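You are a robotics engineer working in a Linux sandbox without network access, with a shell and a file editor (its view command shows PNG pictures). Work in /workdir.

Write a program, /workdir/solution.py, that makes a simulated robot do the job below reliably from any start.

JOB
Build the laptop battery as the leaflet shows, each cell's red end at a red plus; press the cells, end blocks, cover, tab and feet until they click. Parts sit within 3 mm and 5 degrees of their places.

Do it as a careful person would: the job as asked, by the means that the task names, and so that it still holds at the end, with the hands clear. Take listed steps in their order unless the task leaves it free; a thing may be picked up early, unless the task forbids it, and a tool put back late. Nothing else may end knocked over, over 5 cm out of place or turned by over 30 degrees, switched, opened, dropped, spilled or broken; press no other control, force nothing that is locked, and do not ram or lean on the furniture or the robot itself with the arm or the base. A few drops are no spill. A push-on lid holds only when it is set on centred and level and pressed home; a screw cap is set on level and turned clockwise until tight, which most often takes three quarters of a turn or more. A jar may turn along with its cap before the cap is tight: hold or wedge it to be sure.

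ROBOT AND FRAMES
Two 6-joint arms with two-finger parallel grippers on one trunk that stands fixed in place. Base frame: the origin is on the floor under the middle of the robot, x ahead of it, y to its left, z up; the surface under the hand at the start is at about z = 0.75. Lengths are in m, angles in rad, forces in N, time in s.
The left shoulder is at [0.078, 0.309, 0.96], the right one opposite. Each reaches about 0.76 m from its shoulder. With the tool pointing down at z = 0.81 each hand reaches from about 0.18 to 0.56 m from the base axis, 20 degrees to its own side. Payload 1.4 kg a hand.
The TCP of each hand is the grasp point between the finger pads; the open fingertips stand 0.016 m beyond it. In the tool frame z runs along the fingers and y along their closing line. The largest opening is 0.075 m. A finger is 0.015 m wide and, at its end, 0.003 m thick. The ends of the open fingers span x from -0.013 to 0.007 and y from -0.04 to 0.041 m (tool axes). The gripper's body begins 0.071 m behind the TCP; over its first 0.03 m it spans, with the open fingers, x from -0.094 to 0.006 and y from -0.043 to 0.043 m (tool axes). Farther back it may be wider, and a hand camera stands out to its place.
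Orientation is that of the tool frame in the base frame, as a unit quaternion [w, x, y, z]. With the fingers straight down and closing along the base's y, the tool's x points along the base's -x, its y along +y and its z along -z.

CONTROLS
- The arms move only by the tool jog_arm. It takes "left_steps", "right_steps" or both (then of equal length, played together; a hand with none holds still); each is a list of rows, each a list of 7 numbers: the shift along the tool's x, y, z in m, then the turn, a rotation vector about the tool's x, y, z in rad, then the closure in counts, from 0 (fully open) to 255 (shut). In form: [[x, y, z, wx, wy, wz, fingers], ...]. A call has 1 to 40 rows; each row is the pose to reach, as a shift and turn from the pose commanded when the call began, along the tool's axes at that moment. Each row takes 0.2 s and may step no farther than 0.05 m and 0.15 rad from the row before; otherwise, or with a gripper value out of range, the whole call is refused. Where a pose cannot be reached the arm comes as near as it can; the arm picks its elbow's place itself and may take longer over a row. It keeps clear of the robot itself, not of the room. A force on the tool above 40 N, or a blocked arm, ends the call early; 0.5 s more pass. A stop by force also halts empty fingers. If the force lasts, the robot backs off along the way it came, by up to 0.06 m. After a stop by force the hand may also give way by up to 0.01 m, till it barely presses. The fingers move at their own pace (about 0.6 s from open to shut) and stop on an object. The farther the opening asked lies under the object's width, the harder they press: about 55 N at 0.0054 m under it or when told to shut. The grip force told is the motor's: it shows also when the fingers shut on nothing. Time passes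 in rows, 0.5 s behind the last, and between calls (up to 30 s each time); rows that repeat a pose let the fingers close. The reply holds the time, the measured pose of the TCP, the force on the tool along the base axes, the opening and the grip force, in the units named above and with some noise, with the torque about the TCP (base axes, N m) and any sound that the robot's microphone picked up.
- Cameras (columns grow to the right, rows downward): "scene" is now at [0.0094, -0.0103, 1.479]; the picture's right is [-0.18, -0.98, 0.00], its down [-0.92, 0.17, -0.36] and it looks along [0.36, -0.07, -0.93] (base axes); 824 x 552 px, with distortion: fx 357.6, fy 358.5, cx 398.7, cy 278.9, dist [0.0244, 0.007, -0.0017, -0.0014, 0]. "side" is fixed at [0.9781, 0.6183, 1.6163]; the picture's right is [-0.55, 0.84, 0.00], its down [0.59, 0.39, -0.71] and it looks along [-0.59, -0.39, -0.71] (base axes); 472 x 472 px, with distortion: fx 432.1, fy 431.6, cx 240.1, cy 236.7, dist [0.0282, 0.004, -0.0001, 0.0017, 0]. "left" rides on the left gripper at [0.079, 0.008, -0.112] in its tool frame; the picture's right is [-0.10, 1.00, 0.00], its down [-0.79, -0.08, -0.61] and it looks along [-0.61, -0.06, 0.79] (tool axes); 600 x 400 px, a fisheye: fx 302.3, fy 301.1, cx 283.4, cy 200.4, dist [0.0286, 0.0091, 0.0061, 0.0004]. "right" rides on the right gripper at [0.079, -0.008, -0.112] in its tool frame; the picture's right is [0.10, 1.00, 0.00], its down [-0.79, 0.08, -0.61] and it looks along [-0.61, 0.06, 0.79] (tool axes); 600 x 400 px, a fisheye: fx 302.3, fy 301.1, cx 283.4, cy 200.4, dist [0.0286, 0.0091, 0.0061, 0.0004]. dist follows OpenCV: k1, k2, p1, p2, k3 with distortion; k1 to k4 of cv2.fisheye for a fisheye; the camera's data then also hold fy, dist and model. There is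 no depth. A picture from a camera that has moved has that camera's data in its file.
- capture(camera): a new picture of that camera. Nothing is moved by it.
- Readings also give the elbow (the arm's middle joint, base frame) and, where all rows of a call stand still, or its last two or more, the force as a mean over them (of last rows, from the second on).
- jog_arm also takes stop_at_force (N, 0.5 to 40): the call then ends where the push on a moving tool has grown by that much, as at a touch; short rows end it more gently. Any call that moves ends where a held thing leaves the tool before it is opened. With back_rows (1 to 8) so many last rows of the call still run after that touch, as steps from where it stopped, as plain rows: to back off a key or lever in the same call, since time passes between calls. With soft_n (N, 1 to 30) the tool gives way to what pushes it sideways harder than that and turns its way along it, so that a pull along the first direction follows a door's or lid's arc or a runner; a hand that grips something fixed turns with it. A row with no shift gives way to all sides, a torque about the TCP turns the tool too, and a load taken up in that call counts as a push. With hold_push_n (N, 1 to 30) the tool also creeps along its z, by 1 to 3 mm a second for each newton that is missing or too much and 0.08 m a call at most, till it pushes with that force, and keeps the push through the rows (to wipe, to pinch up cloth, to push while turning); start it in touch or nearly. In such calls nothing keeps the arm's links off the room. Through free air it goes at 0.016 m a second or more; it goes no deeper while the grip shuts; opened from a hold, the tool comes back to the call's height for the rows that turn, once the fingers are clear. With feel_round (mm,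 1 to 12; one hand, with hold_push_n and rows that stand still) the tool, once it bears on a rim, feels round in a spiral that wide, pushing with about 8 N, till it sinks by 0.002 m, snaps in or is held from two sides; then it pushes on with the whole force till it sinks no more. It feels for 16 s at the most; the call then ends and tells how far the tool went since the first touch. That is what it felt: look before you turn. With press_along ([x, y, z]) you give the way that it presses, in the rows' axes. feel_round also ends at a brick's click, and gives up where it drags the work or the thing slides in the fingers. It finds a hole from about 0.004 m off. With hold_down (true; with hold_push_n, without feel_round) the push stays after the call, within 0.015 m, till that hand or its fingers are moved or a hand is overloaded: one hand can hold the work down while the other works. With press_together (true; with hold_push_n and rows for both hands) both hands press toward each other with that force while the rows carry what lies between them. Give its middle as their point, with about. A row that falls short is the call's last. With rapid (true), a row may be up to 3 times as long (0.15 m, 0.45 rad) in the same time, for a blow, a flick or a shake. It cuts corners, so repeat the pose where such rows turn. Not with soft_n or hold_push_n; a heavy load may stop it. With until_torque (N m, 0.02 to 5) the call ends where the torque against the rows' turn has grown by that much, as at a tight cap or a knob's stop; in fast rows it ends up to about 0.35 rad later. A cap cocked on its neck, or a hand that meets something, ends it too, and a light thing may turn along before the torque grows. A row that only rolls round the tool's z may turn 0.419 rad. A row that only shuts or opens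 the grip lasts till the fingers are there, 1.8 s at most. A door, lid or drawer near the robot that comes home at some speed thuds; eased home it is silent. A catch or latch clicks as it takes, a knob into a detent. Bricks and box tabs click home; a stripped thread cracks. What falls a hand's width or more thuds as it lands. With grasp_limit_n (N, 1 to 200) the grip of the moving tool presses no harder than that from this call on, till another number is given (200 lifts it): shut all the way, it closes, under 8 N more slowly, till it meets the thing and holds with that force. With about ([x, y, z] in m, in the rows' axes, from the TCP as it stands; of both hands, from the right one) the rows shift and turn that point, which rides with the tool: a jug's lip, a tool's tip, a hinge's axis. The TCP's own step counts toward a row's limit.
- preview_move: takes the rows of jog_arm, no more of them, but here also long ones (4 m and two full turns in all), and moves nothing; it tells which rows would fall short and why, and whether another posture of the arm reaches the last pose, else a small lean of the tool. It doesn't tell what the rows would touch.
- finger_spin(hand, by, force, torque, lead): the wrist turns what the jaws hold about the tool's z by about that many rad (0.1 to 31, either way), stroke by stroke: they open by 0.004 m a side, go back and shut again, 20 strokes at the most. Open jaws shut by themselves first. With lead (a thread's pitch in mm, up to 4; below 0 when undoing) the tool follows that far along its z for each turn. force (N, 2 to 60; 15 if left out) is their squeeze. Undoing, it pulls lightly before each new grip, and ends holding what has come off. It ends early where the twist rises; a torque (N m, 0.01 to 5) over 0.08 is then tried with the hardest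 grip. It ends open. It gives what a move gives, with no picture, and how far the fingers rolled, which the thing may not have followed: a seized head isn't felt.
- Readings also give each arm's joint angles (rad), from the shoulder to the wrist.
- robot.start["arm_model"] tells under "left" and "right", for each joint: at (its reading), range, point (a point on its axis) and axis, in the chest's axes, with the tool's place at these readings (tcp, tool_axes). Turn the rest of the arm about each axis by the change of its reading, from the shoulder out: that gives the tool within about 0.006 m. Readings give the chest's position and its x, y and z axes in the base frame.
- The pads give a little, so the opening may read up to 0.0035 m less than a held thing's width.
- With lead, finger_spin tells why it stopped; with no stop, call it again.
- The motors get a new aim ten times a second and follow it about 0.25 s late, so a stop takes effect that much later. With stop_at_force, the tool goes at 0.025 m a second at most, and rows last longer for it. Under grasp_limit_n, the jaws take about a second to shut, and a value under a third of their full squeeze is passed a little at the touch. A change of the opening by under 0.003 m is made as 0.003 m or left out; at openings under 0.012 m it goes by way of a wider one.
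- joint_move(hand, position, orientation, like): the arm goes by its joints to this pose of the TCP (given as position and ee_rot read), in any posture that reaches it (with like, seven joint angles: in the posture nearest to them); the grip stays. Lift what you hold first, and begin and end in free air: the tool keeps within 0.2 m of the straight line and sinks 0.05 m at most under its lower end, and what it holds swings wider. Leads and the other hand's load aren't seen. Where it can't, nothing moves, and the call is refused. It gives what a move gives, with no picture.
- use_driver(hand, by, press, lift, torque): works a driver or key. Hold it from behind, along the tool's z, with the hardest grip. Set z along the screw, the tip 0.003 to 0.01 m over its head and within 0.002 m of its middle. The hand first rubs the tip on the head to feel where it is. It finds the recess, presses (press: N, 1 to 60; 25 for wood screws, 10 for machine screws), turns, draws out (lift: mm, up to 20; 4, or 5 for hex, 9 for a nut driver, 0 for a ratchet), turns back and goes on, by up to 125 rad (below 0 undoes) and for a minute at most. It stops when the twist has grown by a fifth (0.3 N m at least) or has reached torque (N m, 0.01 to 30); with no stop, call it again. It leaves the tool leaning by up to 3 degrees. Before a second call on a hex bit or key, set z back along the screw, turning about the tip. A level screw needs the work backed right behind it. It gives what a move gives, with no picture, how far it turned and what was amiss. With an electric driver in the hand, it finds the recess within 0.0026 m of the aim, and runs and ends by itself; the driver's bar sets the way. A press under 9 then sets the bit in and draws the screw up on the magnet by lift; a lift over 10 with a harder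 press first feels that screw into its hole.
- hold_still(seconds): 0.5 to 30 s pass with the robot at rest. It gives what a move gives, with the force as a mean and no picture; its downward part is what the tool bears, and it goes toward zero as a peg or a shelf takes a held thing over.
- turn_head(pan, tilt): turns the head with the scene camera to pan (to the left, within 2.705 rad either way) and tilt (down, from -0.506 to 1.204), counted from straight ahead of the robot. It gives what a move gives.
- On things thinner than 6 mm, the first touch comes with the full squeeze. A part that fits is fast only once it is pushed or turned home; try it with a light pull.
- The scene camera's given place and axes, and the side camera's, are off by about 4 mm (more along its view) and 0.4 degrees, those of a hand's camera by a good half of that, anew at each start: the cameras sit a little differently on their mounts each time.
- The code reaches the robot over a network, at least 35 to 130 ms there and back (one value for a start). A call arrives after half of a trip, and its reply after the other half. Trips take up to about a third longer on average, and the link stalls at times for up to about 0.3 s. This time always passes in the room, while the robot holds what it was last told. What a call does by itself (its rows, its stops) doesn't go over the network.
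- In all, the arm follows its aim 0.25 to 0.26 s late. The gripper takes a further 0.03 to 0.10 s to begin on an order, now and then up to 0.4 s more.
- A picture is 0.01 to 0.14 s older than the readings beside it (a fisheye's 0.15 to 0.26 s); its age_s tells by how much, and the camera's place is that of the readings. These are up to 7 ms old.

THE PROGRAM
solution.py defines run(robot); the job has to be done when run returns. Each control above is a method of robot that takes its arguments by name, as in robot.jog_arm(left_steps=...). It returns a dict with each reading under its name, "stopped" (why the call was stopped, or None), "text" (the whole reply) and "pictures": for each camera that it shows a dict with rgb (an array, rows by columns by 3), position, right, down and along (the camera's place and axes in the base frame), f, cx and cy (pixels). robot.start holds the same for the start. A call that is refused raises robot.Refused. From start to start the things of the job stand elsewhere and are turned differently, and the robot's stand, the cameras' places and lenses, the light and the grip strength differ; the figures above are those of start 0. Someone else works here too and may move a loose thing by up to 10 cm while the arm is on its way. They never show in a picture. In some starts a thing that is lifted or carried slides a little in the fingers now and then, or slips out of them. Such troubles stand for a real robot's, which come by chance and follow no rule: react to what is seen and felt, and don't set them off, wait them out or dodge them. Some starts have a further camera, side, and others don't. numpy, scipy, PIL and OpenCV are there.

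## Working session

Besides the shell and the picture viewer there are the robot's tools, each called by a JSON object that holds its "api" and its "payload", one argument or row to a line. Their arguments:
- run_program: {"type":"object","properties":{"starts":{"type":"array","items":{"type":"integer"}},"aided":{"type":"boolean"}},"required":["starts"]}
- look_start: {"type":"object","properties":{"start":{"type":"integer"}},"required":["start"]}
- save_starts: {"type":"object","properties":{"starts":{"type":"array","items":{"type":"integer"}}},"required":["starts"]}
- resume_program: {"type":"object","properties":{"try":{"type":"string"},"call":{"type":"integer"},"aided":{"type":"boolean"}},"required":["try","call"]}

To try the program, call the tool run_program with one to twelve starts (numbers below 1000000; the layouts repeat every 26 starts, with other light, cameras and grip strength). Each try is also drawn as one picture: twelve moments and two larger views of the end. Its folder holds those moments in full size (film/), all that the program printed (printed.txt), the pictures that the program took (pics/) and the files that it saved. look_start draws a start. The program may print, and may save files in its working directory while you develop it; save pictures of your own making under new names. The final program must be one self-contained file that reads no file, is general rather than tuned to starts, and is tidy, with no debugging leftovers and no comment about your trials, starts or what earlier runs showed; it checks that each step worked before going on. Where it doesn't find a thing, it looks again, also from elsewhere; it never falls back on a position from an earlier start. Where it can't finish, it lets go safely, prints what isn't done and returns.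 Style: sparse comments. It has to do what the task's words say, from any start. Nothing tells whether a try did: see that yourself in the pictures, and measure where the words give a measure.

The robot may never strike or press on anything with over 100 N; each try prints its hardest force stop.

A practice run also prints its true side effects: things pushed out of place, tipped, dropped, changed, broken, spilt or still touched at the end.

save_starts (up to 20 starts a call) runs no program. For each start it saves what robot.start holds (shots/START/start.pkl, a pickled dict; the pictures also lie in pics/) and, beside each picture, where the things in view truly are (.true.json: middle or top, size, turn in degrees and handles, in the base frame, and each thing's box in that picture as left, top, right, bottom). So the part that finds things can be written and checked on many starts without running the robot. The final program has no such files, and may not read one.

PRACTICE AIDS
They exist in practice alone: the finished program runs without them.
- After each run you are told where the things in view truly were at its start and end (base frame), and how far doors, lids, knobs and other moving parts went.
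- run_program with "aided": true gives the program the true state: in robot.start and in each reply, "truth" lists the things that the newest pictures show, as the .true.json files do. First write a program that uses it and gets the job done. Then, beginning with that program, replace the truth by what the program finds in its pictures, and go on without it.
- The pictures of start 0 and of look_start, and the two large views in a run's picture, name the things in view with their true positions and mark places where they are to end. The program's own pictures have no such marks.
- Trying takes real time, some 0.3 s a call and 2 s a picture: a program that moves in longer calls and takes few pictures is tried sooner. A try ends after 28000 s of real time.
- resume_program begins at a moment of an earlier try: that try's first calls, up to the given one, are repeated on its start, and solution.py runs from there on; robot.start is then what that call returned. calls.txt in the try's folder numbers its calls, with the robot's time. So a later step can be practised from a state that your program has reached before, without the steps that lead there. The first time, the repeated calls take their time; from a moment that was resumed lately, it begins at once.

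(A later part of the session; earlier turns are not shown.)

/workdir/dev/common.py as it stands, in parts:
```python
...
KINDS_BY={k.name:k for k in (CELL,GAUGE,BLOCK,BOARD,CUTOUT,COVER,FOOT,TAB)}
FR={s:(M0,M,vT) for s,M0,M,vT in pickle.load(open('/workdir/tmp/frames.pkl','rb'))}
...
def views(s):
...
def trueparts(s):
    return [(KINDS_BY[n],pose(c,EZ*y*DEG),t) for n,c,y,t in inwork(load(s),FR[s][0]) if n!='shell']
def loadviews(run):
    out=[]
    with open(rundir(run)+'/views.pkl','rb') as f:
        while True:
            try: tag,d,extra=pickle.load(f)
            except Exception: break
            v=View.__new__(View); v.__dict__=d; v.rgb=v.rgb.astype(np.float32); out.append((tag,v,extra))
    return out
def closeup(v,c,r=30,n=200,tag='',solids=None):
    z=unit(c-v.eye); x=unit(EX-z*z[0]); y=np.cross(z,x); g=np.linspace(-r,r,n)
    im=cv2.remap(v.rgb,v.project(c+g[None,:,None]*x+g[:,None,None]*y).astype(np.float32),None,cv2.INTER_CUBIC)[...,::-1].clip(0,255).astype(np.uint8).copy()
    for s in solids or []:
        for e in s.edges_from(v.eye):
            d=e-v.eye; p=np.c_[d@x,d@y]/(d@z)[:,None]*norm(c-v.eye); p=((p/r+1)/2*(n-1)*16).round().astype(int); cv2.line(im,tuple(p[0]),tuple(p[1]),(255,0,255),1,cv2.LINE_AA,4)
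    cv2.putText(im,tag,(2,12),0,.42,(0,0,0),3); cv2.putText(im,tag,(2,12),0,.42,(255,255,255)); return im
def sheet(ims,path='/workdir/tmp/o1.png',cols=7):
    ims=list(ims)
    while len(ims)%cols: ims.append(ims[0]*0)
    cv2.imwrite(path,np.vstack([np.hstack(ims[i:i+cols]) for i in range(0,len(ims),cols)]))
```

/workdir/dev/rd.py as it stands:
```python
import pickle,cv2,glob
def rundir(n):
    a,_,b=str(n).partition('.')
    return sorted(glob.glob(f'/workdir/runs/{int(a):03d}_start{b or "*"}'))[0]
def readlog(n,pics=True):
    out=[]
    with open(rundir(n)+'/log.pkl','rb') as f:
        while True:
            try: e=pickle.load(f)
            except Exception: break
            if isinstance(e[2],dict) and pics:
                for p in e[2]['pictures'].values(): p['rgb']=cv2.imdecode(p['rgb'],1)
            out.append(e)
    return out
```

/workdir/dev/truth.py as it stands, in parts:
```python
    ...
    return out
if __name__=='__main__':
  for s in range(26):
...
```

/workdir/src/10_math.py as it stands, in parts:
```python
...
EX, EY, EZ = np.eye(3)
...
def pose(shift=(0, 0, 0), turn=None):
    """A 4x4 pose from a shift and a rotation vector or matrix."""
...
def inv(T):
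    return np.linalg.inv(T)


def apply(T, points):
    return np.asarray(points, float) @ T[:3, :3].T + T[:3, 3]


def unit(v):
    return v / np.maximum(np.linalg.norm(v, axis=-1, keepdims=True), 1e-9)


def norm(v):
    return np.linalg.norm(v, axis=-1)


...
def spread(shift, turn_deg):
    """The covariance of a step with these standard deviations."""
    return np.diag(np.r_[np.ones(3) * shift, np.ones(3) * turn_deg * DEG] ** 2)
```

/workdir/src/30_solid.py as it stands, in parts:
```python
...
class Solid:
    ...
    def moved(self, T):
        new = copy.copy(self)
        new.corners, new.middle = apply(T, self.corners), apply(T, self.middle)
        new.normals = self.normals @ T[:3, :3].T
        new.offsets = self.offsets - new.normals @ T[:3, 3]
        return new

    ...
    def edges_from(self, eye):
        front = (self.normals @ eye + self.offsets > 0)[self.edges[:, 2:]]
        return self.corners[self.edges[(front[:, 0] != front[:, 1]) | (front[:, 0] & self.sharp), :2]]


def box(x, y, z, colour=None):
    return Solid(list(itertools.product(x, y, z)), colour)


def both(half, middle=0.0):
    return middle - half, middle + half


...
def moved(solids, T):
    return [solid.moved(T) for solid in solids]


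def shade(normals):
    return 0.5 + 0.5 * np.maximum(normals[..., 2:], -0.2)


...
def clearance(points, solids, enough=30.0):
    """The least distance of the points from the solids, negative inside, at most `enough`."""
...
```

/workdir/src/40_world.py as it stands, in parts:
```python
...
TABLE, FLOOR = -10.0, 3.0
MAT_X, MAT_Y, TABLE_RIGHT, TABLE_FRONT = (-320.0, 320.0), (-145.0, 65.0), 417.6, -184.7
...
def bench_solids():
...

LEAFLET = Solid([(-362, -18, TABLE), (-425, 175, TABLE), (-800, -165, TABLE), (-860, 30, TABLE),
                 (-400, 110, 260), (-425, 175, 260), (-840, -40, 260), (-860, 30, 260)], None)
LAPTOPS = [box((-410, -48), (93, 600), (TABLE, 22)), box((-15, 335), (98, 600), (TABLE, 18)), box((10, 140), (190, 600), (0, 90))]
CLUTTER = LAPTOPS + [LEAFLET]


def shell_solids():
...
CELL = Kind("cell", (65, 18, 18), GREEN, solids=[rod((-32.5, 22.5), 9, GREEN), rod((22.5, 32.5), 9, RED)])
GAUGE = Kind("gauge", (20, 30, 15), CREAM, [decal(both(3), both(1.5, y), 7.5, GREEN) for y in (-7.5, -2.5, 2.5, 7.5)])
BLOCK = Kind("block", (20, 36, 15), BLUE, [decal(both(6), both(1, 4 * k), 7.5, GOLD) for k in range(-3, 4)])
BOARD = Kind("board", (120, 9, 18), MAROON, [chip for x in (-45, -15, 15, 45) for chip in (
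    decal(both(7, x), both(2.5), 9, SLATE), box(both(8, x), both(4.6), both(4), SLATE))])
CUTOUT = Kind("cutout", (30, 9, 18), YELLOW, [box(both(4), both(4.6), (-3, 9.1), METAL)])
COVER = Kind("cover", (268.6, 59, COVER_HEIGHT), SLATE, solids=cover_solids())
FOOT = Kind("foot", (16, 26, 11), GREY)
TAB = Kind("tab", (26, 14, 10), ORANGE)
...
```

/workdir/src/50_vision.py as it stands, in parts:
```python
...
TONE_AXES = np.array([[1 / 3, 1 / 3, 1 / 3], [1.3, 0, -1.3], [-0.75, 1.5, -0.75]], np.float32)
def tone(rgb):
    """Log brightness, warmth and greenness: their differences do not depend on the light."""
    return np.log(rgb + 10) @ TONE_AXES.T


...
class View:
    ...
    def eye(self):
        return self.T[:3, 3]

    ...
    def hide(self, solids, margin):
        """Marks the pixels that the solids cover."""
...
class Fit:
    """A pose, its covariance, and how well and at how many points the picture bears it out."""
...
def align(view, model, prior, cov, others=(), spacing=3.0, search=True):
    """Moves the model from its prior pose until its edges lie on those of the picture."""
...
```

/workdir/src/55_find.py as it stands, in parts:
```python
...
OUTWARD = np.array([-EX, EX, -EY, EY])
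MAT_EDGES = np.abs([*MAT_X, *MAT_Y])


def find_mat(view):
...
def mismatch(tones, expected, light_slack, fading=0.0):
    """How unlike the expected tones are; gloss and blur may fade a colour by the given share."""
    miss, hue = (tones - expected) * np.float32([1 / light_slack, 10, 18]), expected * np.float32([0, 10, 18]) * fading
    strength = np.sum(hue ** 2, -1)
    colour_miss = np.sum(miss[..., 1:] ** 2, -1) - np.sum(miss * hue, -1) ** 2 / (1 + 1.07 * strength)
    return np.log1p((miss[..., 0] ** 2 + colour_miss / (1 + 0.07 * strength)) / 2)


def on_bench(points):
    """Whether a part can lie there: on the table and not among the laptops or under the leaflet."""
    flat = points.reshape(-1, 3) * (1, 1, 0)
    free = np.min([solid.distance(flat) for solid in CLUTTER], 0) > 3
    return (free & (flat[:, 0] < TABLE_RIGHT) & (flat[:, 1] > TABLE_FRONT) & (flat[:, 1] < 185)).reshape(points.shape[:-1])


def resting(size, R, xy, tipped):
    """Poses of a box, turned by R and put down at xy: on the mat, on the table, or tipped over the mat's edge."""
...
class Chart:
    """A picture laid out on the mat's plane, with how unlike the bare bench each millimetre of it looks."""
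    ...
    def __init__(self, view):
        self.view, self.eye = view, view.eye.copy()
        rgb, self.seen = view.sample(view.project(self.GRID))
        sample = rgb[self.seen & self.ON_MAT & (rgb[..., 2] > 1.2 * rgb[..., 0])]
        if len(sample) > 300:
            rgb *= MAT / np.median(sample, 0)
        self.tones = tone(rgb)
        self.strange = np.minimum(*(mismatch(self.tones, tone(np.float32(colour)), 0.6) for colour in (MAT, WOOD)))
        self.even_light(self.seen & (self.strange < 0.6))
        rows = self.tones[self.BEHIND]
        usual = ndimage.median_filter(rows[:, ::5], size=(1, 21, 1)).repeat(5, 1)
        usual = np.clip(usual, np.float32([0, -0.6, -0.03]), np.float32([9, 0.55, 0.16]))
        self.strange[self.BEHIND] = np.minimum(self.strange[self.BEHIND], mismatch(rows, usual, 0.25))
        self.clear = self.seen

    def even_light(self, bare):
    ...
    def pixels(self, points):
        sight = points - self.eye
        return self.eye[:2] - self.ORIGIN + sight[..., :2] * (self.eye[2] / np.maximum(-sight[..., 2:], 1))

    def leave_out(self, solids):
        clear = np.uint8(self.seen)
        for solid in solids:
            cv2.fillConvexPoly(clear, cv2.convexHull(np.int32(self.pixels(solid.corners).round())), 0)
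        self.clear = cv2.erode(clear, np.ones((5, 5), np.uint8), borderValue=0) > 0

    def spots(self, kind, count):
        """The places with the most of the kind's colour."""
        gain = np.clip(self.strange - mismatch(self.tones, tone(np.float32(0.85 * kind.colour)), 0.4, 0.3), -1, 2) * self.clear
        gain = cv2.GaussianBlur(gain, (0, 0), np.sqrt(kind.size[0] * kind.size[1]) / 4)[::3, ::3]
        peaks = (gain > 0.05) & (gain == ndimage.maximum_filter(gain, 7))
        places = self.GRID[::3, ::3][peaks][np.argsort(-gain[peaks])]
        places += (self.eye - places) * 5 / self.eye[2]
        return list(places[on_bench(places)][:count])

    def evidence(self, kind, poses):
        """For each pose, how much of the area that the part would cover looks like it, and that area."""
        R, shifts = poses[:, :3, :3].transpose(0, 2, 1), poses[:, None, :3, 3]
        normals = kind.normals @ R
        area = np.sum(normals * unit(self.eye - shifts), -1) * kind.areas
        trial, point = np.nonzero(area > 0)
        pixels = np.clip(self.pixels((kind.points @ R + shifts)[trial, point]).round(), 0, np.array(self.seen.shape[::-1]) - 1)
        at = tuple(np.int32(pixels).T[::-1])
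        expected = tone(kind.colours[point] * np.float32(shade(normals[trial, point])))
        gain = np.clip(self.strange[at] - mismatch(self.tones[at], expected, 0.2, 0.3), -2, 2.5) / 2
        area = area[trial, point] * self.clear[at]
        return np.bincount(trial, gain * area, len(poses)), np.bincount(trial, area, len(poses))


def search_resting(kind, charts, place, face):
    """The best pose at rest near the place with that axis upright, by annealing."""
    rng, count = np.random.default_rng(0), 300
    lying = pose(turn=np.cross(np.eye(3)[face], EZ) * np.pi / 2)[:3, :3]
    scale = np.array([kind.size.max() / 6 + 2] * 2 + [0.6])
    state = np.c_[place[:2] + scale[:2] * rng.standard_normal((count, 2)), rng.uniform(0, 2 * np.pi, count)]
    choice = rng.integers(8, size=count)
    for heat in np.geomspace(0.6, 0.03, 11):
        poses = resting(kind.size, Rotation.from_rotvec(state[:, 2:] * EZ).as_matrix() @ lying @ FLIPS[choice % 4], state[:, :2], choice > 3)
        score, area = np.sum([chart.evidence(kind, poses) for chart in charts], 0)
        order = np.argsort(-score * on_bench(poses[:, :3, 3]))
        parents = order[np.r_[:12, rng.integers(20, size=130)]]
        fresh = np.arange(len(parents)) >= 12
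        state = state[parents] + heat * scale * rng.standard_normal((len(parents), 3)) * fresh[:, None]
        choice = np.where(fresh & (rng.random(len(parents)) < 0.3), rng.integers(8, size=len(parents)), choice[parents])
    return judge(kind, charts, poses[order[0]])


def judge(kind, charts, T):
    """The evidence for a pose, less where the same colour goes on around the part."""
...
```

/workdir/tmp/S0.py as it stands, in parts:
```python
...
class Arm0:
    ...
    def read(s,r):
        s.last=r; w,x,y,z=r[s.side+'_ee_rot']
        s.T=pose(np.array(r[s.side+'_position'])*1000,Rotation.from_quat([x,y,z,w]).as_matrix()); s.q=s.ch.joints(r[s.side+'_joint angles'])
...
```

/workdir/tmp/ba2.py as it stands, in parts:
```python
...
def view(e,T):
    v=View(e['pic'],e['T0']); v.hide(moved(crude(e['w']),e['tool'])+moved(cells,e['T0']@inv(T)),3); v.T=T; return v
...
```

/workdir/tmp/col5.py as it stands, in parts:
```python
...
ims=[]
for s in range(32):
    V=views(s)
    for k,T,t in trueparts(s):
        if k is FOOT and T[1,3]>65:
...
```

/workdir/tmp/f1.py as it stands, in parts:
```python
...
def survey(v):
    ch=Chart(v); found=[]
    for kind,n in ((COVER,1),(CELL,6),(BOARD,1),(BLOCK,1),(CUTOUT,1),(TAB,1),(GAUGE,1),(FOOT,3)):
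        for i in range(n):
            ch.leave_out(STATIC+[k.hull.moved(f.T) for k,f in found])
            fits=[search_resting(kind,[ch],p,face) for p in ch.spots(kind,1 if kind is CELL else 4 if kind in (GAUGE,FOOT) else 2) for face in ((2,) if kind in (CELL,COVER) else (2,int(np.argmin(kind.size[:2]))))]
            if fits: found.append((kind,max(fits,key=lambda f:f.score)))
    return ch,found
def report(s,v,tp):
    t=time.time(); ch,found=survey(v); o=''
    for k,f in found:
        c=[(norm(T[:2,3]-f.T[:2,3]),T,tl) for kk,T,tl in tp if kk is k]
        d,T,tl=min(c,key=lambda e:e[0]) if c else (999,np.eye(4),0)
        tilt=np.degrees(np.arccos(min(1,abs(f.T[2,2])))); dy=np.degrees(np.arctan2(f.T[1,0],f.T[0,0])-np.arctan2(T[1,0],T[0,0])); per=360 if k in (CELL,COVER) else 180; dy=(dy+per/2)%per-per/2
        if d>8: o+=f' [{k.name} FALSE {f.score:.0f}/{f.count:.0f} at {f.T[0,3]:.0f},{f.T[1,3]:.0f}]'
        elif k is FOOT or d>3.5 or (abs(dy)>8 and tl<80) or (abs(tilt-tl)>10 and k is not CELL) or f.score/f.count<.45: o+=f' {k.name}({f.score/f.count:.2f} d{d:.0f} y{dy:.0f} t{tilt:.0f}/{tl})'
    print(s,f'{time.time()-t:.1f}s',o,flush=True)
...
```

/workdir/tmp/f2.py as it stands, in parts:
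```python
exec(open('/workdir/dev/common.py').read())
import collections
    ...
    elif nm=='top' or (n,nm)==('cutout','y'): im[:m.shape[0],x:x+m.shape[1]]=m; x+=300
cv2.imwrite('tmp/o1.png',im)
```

```bash
cd /workdir && python3 - <<'EOF'
p='src/55_find.py'; s=open(p).read()
a=s.index('    return judge('); s=s[:a]+'''    return Fit(poses[order[0]], None, score[order[0]], area[order[0]] + 1)


'''
s=s.replace("        self.clear = self.seen\n","        self.strange, self.clear = np.minimum(self.strange, 2.3), self.seen\n")
open(p,'w').write(s)
p='src/40_world.py'; s=open(p).read()
s=s.replace("box((-15, 335), (98, 600)","box((-60, 335), (98, 600)").replace("CLUTTER = LAPTOPS + [LEAFLET]\n","CLUTTER = LAPTOPS + [LEAFLET]\nPLATFORM = box((-75, 156), both(410), (860, 895))\n")
open(p,'w').write(s)
p='tmp/f1.py'; s=open(p).read()
s=s.replace("    t=time.time(); ch,found","    h=v.hidden.copy(); v.hide([PLATFORM.moved(inv(FR[s][0]))],3); v.hidden|=h\n    t=time.time(); ch,found")
s+="  for s in range(32):\n    if len(sys.argv)>1: report(s,views(s)['scene'],trueparts(s))\n"
open(p,'w').write(s)
EOF
OMP_NUM_THREADS=1 python3 tmp/f1.py
```

```text
2 4.4s  board(0.34 d4 y-1 t7/7) cutout(0.40 d2 y6 t0/0) tab(0.76 d2 y2 t0/90) foot(0.75 d1 y-3 t0/0) foot(0.64 d2 y5 t0/0) [foot FALSE 47/83 at 306,45]
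14 3.6s  cell(0.83 d5 y-2 t0/2) board(0.41 d2 y1 t0/0) gauge(0.12 d0 y-10 t90/90) foot(0.61 d2 y2 t0/0) foot(0.59 d2 y2 t0/0)
16 3.9s  board(0.34 d2 y0 t0/0) tab(0.60 d2 y-1 t90/0) foot(0.76 d2 y-2 t0/0) foot(0.17 d2 y16 t90/90) [foot FALSE 22/83 at -303,-81]
22 4.1s  [board FALSE -1106/1697 at -70,90] cutout(0.41 d1 y-5 t0/0) [gauge FALSE 209/665 at 370,-149] foot(0.70 d2 y-5 t0/0) [foot FALSE 201/533 at -391,-26] [foot FALSE 200/532 at -425,-37]
24 4.1s  [board FALSE -1023/1754 at 216,96] foot(0.26 d0 y1 t25/26) [foot FALSE 74/514 at 361,126] [foot FALSE -16/423 at 399,115]
9 4.0s  cell(0.76 d4 y-1 t0/2) board(0.33 d3 y2 t0/0) foot(0.30 d4 y11 t28/0) foot(0.18 d2 y1 t41/32) [foot FALSE 41/87 at -305,-37]
19 5.0s  cutout(0.43 d1 y-3 t0/0) foot(0.43 d2 y-2 t0/0) [foot FALSE 216/525 at -423,-37] [foot FALSE 193/530 at -390,-26]
4 3.7s  board(0.36 d2 y1 t0/0) [block FALSE 71/873 at 188,-130] cutout(0.24 d1 y3 t0/0) [gauge FALSE 183/640 at 370,42] foot(0.33 d2 y80 t90/90) [foot FALSE 28/80 at -305,-36] [foot FALSE 23/122 at 158,44]
```

```bash
cd /workdir && sed -i 's/0.4, 0.3), -1, 2) \* self.clear/0.4, 0.3), -0.1, 2) * self.clear/' src/55_find.py && sed -i 's/^STATIC=.*/STATIC=bench_solids()[3:11]+shell_solids()+[LEAFLET]/' tmp/f1.py && cat > tmp/f3.py <<'EOF'
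__name__='x'; exec(open('/workdir/tmp/f1.py').read())
rows=[]
for s in eval(sys.argv[1]):
    v=loadviews(f'19.{s}')[0][1]; v.hide([PLATFORM.moved(inv(FR[s][0]))],3); ch,found=survey(v)
    im=(np.exp(ch.tones@np.linalg.inv(TONE_AXES.T))-10)[...,::-1].clip(0,255).astype(np.uint8).copy(); g=cv2.cvtColor((ch.strange*110).astype(np.uint8),cv2.COLOR_GRAY2BGR)
    for k,f in found:
        for e in k.hull.moved(f.T).edges_from(ch.eye): p=ch.pixels(e).round().astype(int); cv2.line(g,tuple(p[0]),tuple(p[1]),(255,0,255))
    rows.append(np.hstack([im[::-1],g[::-1]])[50:-20])
cv2.imwrite('tmp/o1.png',np.vstack(rows))
EOF
OMP_NUM_THREADS=1 python3 tmp/f3.py 4,22,24
```

```text
(no output)
```

View /workdir/tmp/o1.png

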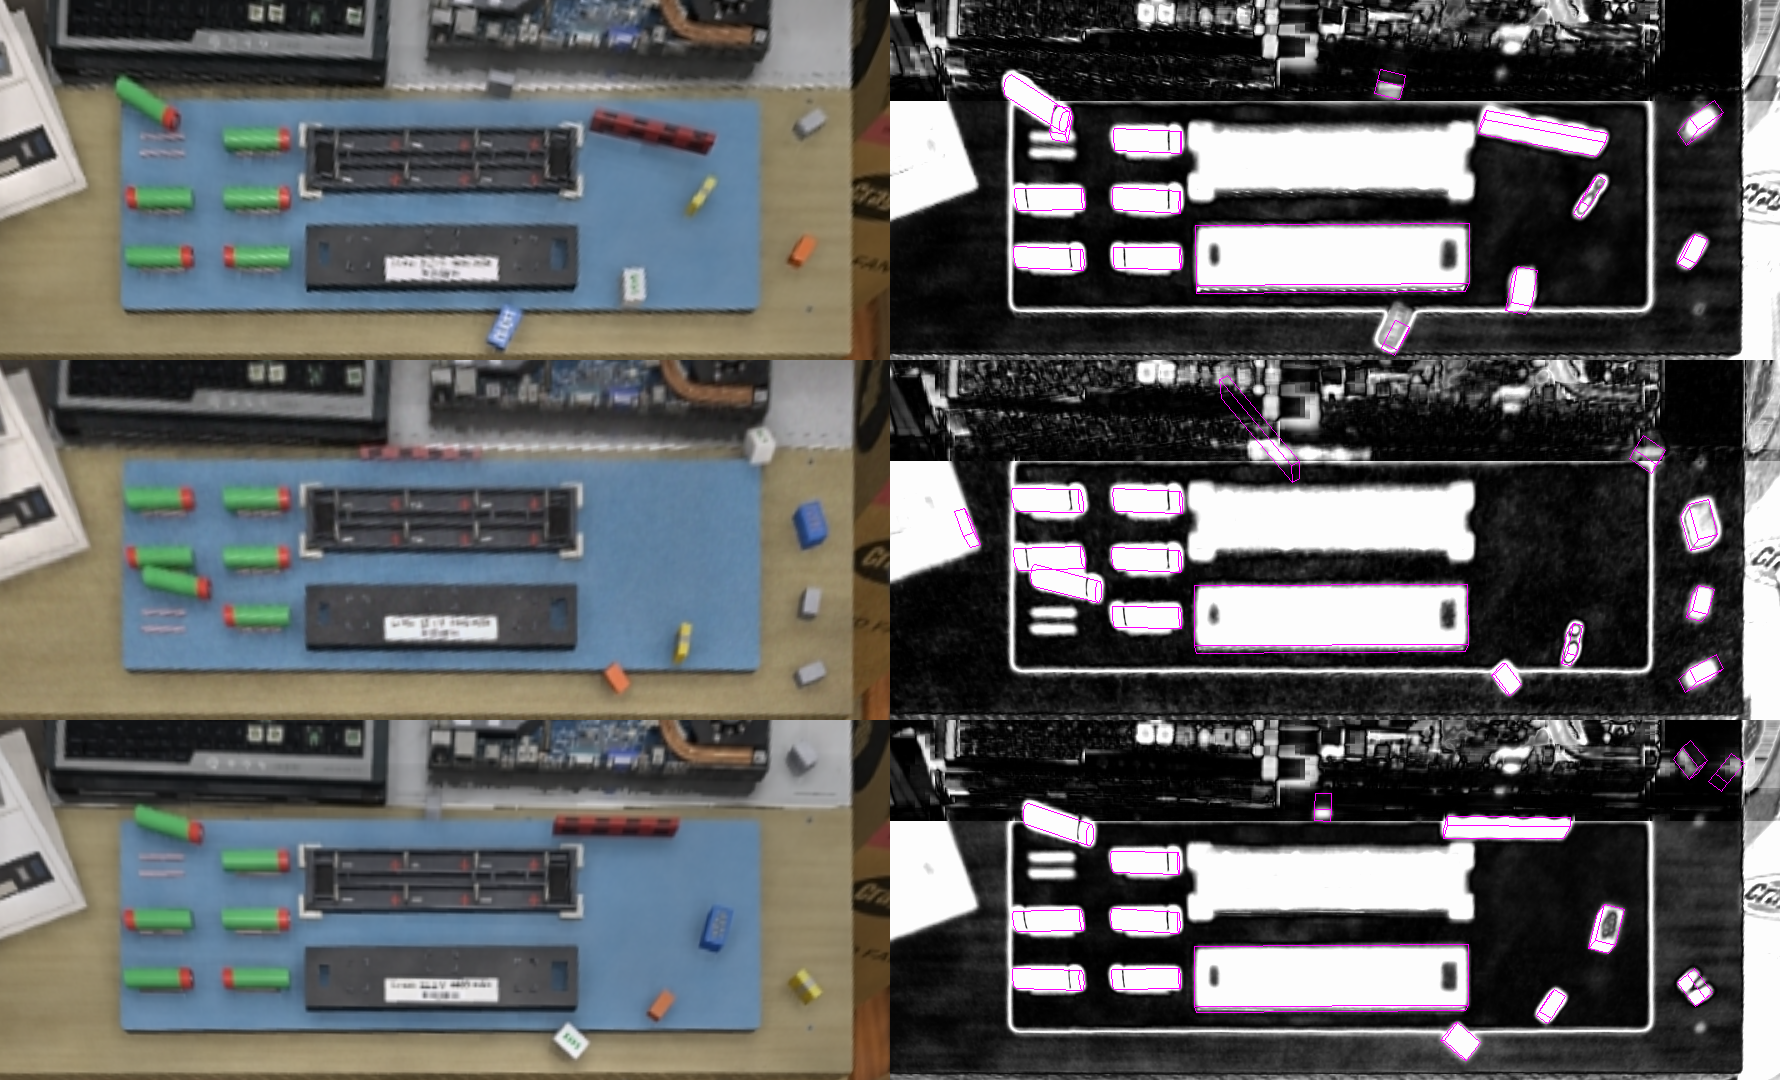

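```bash
cd /workdir && python3 - <<'EOF'
p='src/55_find.py'; s=open(p).read()
s=s.replace("order = np.argsort(-score * on_bench(poses[:, :3, 3]))","order = np.argsort(-score - 1e5 * on_bench(poses[:, :3, 3]))")
s=s.replace('''        gain = np.clip(self.strange - mismatch(self.tones, tone(np.float32(0.85 * kind.colour)), 0.4, 0.3), -0.1, 2) * self.clear
        gain = cv2.GaussianBlur(gain, (0, 0), np.sqrt(kind.size[0] * kind.size[1]) / 4)[::3, ::3]
        peaks = (gain > 0.05) & (gain == ndimage.maximum_filter(gain, 7))
        places = self.GRID[::3, ::3][peaks][np.argsort(-gain[peaks])]
''','''        looks = tone(np.float32([0.8 * kind.colour, 0.9 * kind.colour + GLARE]))
        unlike = np.minimum(*(mismatch(self.tones[::2, ::2], look, 0.3, 0.3) for look in looks))
        gain = np.clip(self.strange[::2, ::2] - unlike, -0.1, 2) * self.clear[::2, ::2]
        gain = cv2.GaussianBlur(gain, (0, 0), np.sqrt(kind.size[0] * kind.size[1]) / 8)
        peaks = (gain > 0.05) & (gain == ndimage.maximum_filter(gain, 13))
        places = self.GRID[::2, ::2][peaks][np.argsort(-gain[peaks])]
''')
s=s.replace('''        normals = kind.normals @ R
        area = np.sum(normals * unit(self.eye - shifts), -1) * kind.areas
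''','''        normals, sight = kind.normals @ R, unit(self.eye - shifts)
        area = np.sum(normals * sight, -1) * kind.areas
        glare = GLARE * np.sum(normals * unit(sight - self.view.T[:3, 2]), -1, keepdims=True) ** 16
''')
s=s.replace("expected = tone(kind.colours[point] * np.float32(shade(normals[trial, point])))","expected = tone(np.float32(0.95 * kind.colours[point] * shade(normals[trial, point]) + glare[trial, point]))")
s=s.replace("MAT_EDGES = np.abs([*MAT_X, *MAT_Y])\n","MAT_EDGES = np.abs([*MAT_X, *MAT_Y])\nGLARE = 50.0\n")
s+='''def locate(kind, charts, place):
    faces = [2] if kind in (CELL, COVER) else [2, np.argmin(kind.size[:2])]
    return max((search_resting(kind, charts, place, face) for face in faces), key=lambda fit: fit.score)


def find_parts(chart, wanted, known, doubted):
    """(kind, pose) of as many of the wanted kinds as show; of two claims on a place the stronger wins."""
    wanted, found = list(wanted), []
    for least in (0.45, 0.3, 0.15, 0.02):
        chart.leave_out(known + [kind.hull.moved(T) for kind, T in found])
        claims = [(kind, locate(kind, [chart], place)) for kind in dict.fromkeys(wanted)
                  for place in [p for p in chart.spots(kind) if not doubted(kind, p)][:wanted.count(kind) + 1 + (least < 0.2)]]
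        for kind, fit in sorted(claims, key=lambda claim: -claim[1].score):
            taken = clearance(apply(fit.T, 0.6 * kind.points), [other.hull.moved(T) for other, T in found]) < 0
            if kind in wanted and not taken and fit.score > least * max(fit.count, kind.areas.sum() / 5):
                wanted.remove(kind)
                found.append((kind, fit.T))
    return found


'''
s=s.replace("def spots(self, kind, count)","def spots(self, kind)").replace("[on_bench(places)][:count])","[on_bench(places)])")
open(p,'w').write(s)
p='src/40_world.py'; s=open(p).read()
s=s.replace("(-362, -18, TABLE), (-425, 175, TABLE), (-800, -165, TABLE)","(-350, -24, TABLE), (-418, 175, TABLE), (-800, -185, TABLE)")
open(p,'w').write(s)
EOF
cat > tmp/f1.py <<'EOF'
exec(open('/workdir/dev/common.py').read())
STATIC=bench_solids()[3:11]+shell_solids()+[LEAFLET]
ALL=[COVER,BOARD,BLOCK,CUTOUT,TAB,GAUGE,FOOT,FOOT]+[CELL]*6
def err(k,F,tp):
    c=[(norm(T[:2,3]-F[:2,3]),T,tl) for kk,T,tl in tp if kk is k]
    d,T,tl=min(c,key=lambda e:e[0]) if c else (999,np.eye(4),0)
    tilt=np.degrees(np.arccos(min(1,F[2,2] if k in (GAUGE,BLOCK,CUTOUT,BOARD,COVER) else abs(F[2,2])))); dy=np.degrees(np.arctan2(F[1,0],F[0,0])-np.arctan2(T[1,0],T[0,0])); per=360 if k in (CELL,COVER) else 180; dy=(dy+per/2)%per-per/2
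    if k is CELL: tilt=tl
    return d,dy*(tl<80),tilt,tl,F[2,3]-T[2,3]
def report(s,v,tp):
    h=v.hidden.copy(); v.hide([PLATFORM.moved(inv(FR[s][0]))],3); v.hidden|=h
    t=time.time(); ch=Chart(v); found=find_parts(ch,ALL,STATIC,lambda k,p:False); o=f'n={len(found)}'
    for k,F in found:
        d,dy,tilt,tl,dz=err(k,F,tp)
        if d>8: o+=f' [{k.name} FALSE at {F[0,3]:.0f},{F[1,3]:.0f}]'
        elif d>5 or abs(dy)>12 or abs(tilt-tl)>10: o+=f' {k.name}(d{d:.0f} y{dy:.0f} t{tilt:.0f}/{tl})'
    print(s,f'{time.time()-t:.1f}s',o,flush=True)
if __name__=='__main__':
  for s in (2,14,16,22,24,9,19,4):
    V=loadviews(f'19.{s}'); tp=trueparts(s)
    if 's' in sys.argv: report(s,V[0][1],tp)
    if 'c' in sys.argv:
      o=''
      for tag,v,T0 in V:
        if tag not in KINDS_BY: continue
        k=KINDS_BY[tag]; ch=Chart(v); ch.leave_out(STATIC+[kk.hull.moved(T) for kk,T,_ in tp if norm(T[:2,3]-T0[:2,3])>15])
        sp=[p for p in ch.spots(k) if norm(p-T0[:3,3])<20+k.size.max()/2]
        f=locate(k,[ch],T0[:3,3]); d,dy,tilt,tl,dz=err(k,f.T,tp)
        if d>2 or abs(dy)>4 or abs(tilt-tl)>5 or f.score/f.count<.55 or abs(dz)>1.5 or not sp: o+=f' {k.name}({f.score/f.count:.2f} d{d:.1f} z{dz:.0f} y{dy:.0f} t{tilt:.0f}/{tl}{"" if sp else " nospot"})'
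      print('   ',s,o,flush=True)
EOF
OMP_NUM_THREADS=1 python3 tmp/f1.py s c
```

```text
2 7.3s n=14 block(d4 y-8 t154/24) tab(d2 y0 t0/90) board(d4 y-0 t173/7)
    2  board(0.57 d2.8 z-0 y-1 t173/7) board(0.55 d3.7 z-0 y-0 t173/7) cutout(0.64 d2.2 z-0 y-1 t0/0) block(0.80 d2.6 z1 y-1 t155/24) block(0.70 d2.3 z1 y-5 t156/24) gauge(0.67 d2.6 z0 y-0 t90/90) gauge(0.85 d2.7 z0 y-0 t90/90) tab(0.67 d2.5 z-2 y-0 t0/90) tab(0.87 d2.5 z-2 y0 t0/90) foot(0.91 d2.4 z0 y-1 t0/0) cell(0.89 d2.2 z0 y0 t2/2) cell(0.87 d2.2 z0 y3 t2/2) cell(0.71 d2.1 z-0 y1 t11/11) cell(0.77 d2.3 z0 y1 t11/11)
14 8.7s n=13 board(d2 y1 t180/0)
    14  board(0.40 d2.3 z0 y2 t180/0) block(0.77 d2.5 z0 y-0 t90/90) block(0.76 d2.4 z0 y-0 t90/90) gauge(0.46 d1.3 z0 y-0 t90/90) gauge(0.34 d1.1 z0 y-0 t90/90) cell(0.93 d1.2 z-2 y-0 t11/11) cell(0.88 d1.3 z-2 y1 t11/11)
16 10.2s n=13 block(d2 y-3 t180/0) cutout(d2 y1 t152/26) board(d2 y0 t180/0) gauge(d1 y-2 t180/0) tab(d2 y0 t90/0)
    16  board(0.62 d0.5 z0 y0 t180/0) cutout(0.68 d2.0 z-1 y-2 t25/26) block(0.62 d1.1 z0 y-4 t0/0) block(0.66 d1.9 z0 y-1 t180/0)
22 9.7s n=14 board(d2 y-1 t140/35) gauge(d4 y-5 t146/25)
    22  board(0.59 d0.6 z-0 y1 t135/35) board(0.51 d1.5 z-0 y1 t130/35) gauge(0.42 d1.1 z0 y-2 t25/25) gauge(0.43 d0.6 z0 y0 t25/25) foot(0.89 d2.1 z0 y-1 t0/0)
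24 9.0s n=13 block(d1 y2 t180/0) board(d1 y1 t180/0)
    24  board(0.58 d1.7 z-0 y0 t180/0) block(0.39 d43.2 z3 y-5 t90/0 nospot) foot(0.36 d7.1 z3 y-3 t90/0) foot(0.38 d6.3 z3 y-1 t90/0) foot(0.55 d9.7 z-6 y-3 t0/26) foot(0.40 d0.9 z-1 y-1 t23/26)
9 9.3s n=13 block(d2 y-1 t180/0) [foot FALSE at 380,-43] board(d3 y2 t180/0) foot(d3 y12 t28/0)
    9  board(0.54 d1.2 z0 y0 t0/0) board(0.53 d6.9 z0 y1 t180/0) cutout(0.95 d3.2 z1 y-0 t90/90) cutout(0.88 d3.1 z1 y0 t90/90) block(0.80 d2.1 z0 y0 t0/0) gauge(0.87 d3.7 z1 y0 t0/0) gauge(0.85 d3.0 z0 y2 t0/0) tab(0.84 d2.6 z2 y-17 t54/33) tab(0.96 d2.0 z-0 y-3 t32/33) foot(0.51 d2.1 z0 y0 t0/0) foot(0.45 d1.9 z0 y-2 t0/0) foot(0.59 d1.0 z0 y4 t34/32) foot(0.50 d1.7 z-0 y0 t31/32) cell(0.84 d2.2 z0 y0 t2/2) cell(0.71 d2.5 z0 y1 t2/2)
19 7.0s n=14 board(d2 y1 t172/8) block(d3 y3 t180/0) gauge(d2 y2 t180/0) foot(d4 y37 t35/35)
    19  board(0.58 d2.0 z-0 y-0 t172/8) board(0.54 d2.2 z-0 y-0 t172/8) cutout(0.80 d2.3 z-0 y1 t0/0) cutout(0.57 d2.4 z-0 y0 t0/0) gauge(0.83 d2.5 z0 y-0 t0/0) foot(0.49 d3.5 z-3 y40 t39/35) foot(0.50 d1.1 z-1 y17 t38/35) cell(0.85 d1.8 z-2 y-2 t53/53) cell(0.74 d1.5 z-2 y1 t53/53) cell(0.83 d3.1 z-2 y-0 t11/11) cell(0.64 d3.7 z-2 y1 t11/11) cover(0.79 d2.2 z-1 y1 t0/0)
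4 9.9s n=14 board(d2 y1 t180/0) gauge(d3 y-5 t180/0) block(d1 y-1 t165/17)
    4  board(0.61 d1.2 z0 y0 t180/0) board(0.61 d2.8 z-0 y1 t180/0) cutout(0.60 d1.0 z0 y1 t180/0) block(0.44 d0.4 z1 y2 t165/17) foot(0.37 d0.7 z0 y0 t90/90) foot(0.75 d0.9 z0 y4 t0/0) cover(0.86 d3.2 z-1 y0 t0/0)/workdir/tmp/f1.py:7: RuntimeWarning: invalid value encountered in arccos
  tilt=np.degrees(np.arccos(min(1,F[2,2] if k in (GAUGE,BLOCK,CUTOUT,BOARD,COVER) else abs(F[2,2])))); dy=np.degrees(np.arctan2(F[1,0],F[0,0])-np.arctan2(T[1,0],T[0,0])); per=360 if k in (CELL,COVER) else 180; dy=(dy+per/2)%per-per/2
```

```bash
cd /workdir && python3 - <<'EOF'
p='src/55_find.py'; s=open(p).read()
a=s.index('def search_resting'); b=s.index('def find_parts')
s=s[:a]+'''def search_resting(kind, charts, place, face, tipped):
    """The best pose at rest near the place with that axis upright, by annealing."""
    rng, count = np.random.default_rng(0), 300
    lying = pose(turn=np.cross(np.eye(3)[face], EZ) * np.pi / 2)[:3, :3]
    scale = np.array([kind.size.max() / 6 + 2] * 2 + [0.6])
    state = np.c_[place[:2] + scale[:2] * rng.standard_normal((count, 2)), rng.uniform(0, 2 * np.pi, count)]
    for heat in np.geomspace(0.6, 0.02, 12):
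        poses = resting(kind.size, Rotation.from_rotvec(state[:, 2:] * EZ).as_matrix() @ lying, state[:, :2], tipped)
        score, area = np.mean([chart.evidence(kind, poses) for chart in charts], 0)
        order = np.argsort(-score - 1e5 * on_bench(poses[:, :3, 3]))
        fresh = state[order[rng.integers(16, size=110)]] + heat * scale * rng.standard_normal((110, 3))
        fresh[:25, 2] += np.pi
        state = np.r_[state[order[:10]], fresh]
    return Fit(poses[order[0]], None, score[order[0]], area[order[0]] + 1)


def ways_to_lie(kind, charts, place):
    faces = [2] if kind in (CELL, COVER) else [2, np.argmin(kind.size[:2])]
    at_edge = abs(np.max(place @ OUTWARD.T - MAT_EDGES)) < kind.size.max() / 2
    return [search_resting(kind, charts, place, face, tipped) for face in faces for tipped in {False, at_edge}]


def locate(kind, charts, place):
    return max(ways_to_lie(kind, charts, place), key=lambda fit: fit.score)


'''+s[b:]
open(p,'w').write(s)
p='src/40_world.py'; s=open(p).read()
s=s.replace("CLUTTER = LAPTOPS + [LEAFLET]\n","PAPER = box((-70, TABLE_RIGHT), (77, 600), (-20, TABLE + 0.2))\nCLUTTER = LAPTOPS + [LEAFLET, PAPER]\n")
open(p,'w').write(s)
EOF
cat > tmp/f4.py <<'EOF'
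__name__='x'; exec(open('/workdir/tmp/f1.py').read())
B=bench_solids()+CLUTTER; ims=[]
for s in (2,14,16,22,24,9,19,4):
    V=[e for e in loadviews(f'19.{s}') if e[0] in KINDS_BY and e[0] not in('cell','cover')]; tp=trueparts(s)
    for (tag,v,T0),(t2,v2,_) in zip(V[::2],V[1::2]):
        k=KINDS_BY[tag]; chs=[Chart(v),Chart(v2)]
        for ch in chs: ch.leave_out(STATIC+[kk.hull.moved(T) for kk,T,_ in tp if norm(T[:2,3]-T0[:2,3])>15])
        H=[]
        for f in ways_to_lie(k,chs,T0[:3,3]):
            e=[align(w,[k.hull],f.T,spread(np.array([1,1,.3]),np.array([1.5,1.5,3])),B,2,False) for w in (v,v2)]
            d,dy,tilt,tl,dz=err(k,f.T,tp); tilt=min(tilt,180-tilt)
            H.append((abs(tilt-tl)<11 and abs(dy)<15,f.score,f.score/f.count,e[0].score,e[1].score,f.T))
        g=[h for h in H if h[0]]; b=[h for h in H if not h[0]]; key=lambda h:h[1]*(h[3]+h[4])
        G=max(g,key=key) if g else None; W=max(b,key=key) if b else None
        if G is None or (W and (G[1]<1.08*W[1] or G[3]+G[4]<1.2*(W[3]+W[4]))):
            print(s,tag,tl,G and np.array(G[1:5]),np.array(W[1:5]))
        if G is None or (W and key(G)<1.3*key(W)):
            for w in (v,v2): ims+=[closeup(w,T0[:3,3],27,tag=f'{s} {tl}'),closeup(w,T0[:3,3],27,solids=[k.hull.moved(max(H,key=key)[5])])]
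sheet(ims,cols=8)
EOF
OMP_NUM_THREADS=1 python3 tmp/f4.py
```

```text
2 block 24 [623.72   0.69   0.51   0.43] [625.82   0.7    0.31   0.38]
2 tab 90 [312.38   0.81   0.66   0.71] [336.27   0.76   0.49   0.51]
22 board 35 None [565.21   0.53   0.54   0.4 ]
24 foot 0 [159.12   0.3    0.34   0.4 ] [153.76   0.31   0.32   0.32]
24 foot 26 [186.44   0.49   0.36   0.29] [176.62   0.38   0.08   0.12]
9 tab 33 [334.23   0.77   0.51   0.68] [350.76   0.84   0.52   0.66]
19 foot 35 [155.73   0.45   0.28   0.28] [155.64   0.45   0.28   0.32]
4 foot 90 [95.73  0.37  0.6   0.  ] [93.86  0.39  0.33  0.  ]
```

View /workdir/tmp/o1.png

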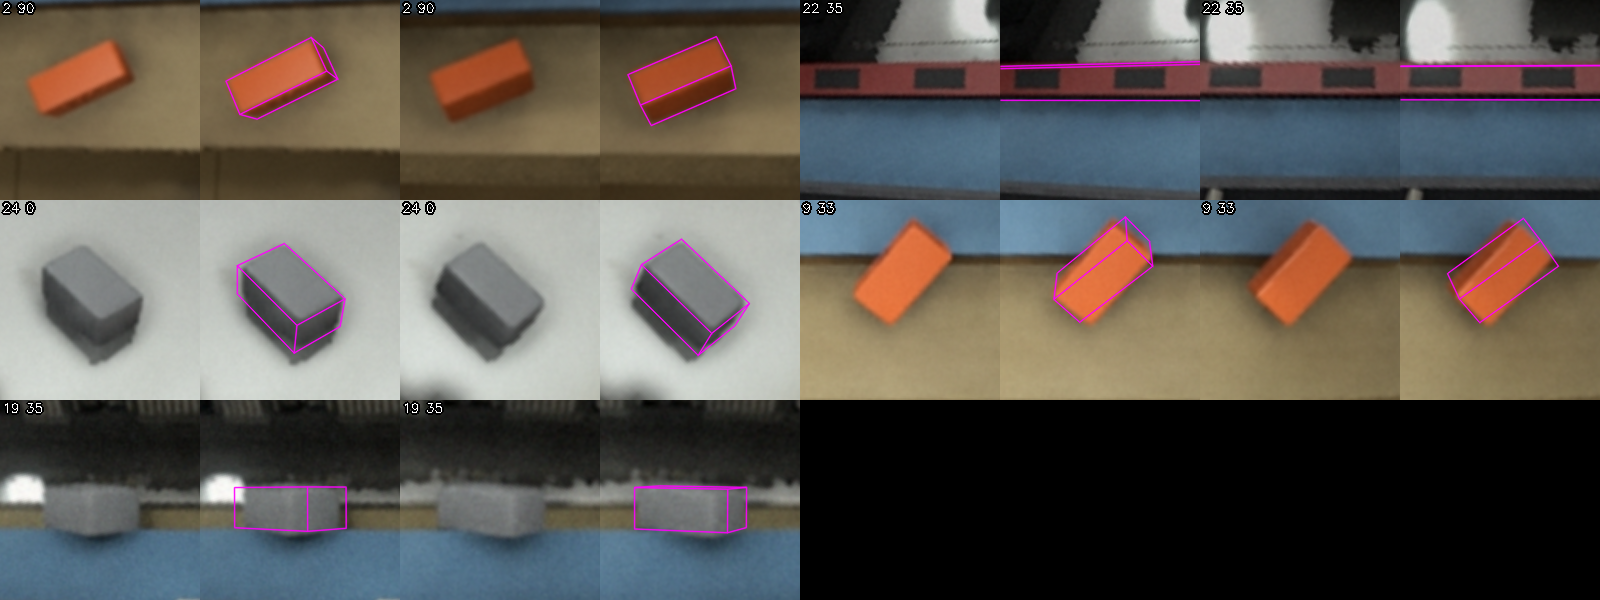

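```bash
cd /workdir && python3 - <<'EOF'
p='src/55_find.py'; s=open(p).read()
s=s.replace('''        self.tones = tone(rgb)
''','''        self.tones, self.creases = tone(rgb), creases(rgb)
''')
s=s.replace('''def on_bench(points):''','''def creases(rgb):
    """The structure tensor (xx, xy, yy), scaled to about one on the crest of each clear edge."""
    gx, gy = (cv2.Sobel(rgb, -1, *order, scale=1 / 8) for order in ((1, 0), (0, 1)))
    tensor = np.stack([np.mean(product, 2) for product in (gx * gx, 2 * gx * gy, gy * gy)], -1)
    crest = cv2.dilate(tensor[..., 0] + tensor[..., 2], np.ones((5, 5), np.uint8))
    return tensor / (crest + (0.5 + 0.02 * rgb.mean(2)) ** 2)[..., None]


def on_bench(points):''')
s=s.replace('''        return np.bincount(trial, gain * area, len(poses)), np.bincount(trial, area, len(poses))
''','''        score, area = np.bincount(trial, gain * area, len(poses)), np.bincount(trial, area, len(poses))
        return score + (self.edge_evidence(kind.hull, poses) if self.close and kind is not CELL else 0), area

    def edge_evidence(self, hull, poses):
        R, shifts = poses[:, :3, :3], poses[:, None, :3, 3]
        facing = ((self.eye - shifts) @ R)[:, 0] @ hull.normals.T + hull.offsets
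        trial, edge = np.nonzero(facing[:, hull.edges[:, 2:]].max(2) > 0.08 * norm(self.eye - shifts))
        ends = self.pixels(hull.corners @ R.transpose(0, 2, 1) + shifts)[trial[:, None], hull.edges[edge, :2]]
        along = ends[:, 1] - ends[:, 0]
        pixels = np.float32(ends[:, :1] + np.linspace(0.07, 0.93, 8)[:, None] * along[:, None])
        x, y = unit(along).T
        response = np.sum(cv2.remap(self.creases, pixels, None, cv2.INTER_LINEAR) * np.c_[y * y, -x * y, x * x][:, None], 2)
        clear = cv2.remap(np.uint8(self.seen), pixels, None, cv2.INTER_NEAREST)
        return np.bincount(trial, EDGE_WORTH * norm(along) * np.mean((response - 0.25) * clear, 1), len(poses))
''')
s=s.replace("self.view, self.eye = view, view.eye.copy()","self.view, self.eye, self.close = view, view.eye.copy(), view.eye[2] < 400").replace("GLARE = 50.0","GLARE, EDGE_WORTH = 50.0, 4.0")
open(p,'w').write(s)
EOF
sed -i 's/key=lambda h:h\[1\]\*(h\[3\]+h\[4\])/key=lambda h:h[1]/; s/key(G)<1.3\*key(W)/key(G)<1.15*key(W)/; s/G\[1\]<1.08\*W\[1\] or G\[3\]+G\[4\]<1.2\*(W\[3\]+W\[4\])/G[1]<1.25*W[1]/' tmp/f4.py; time OMP_NUM_THREADS=1 python3 tmp/f4.py
```

```text
2 block 24 [816.03   0.9    0.51   0.43] [683.91   0.77   0.32   0.39]
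4 foot 90 [163.56   0.63   0.59   0.  ] [143.71   0.61   0.32   0.  ]
real	0m55.291s
user	0m55.275s
sys	0m0.211s
```

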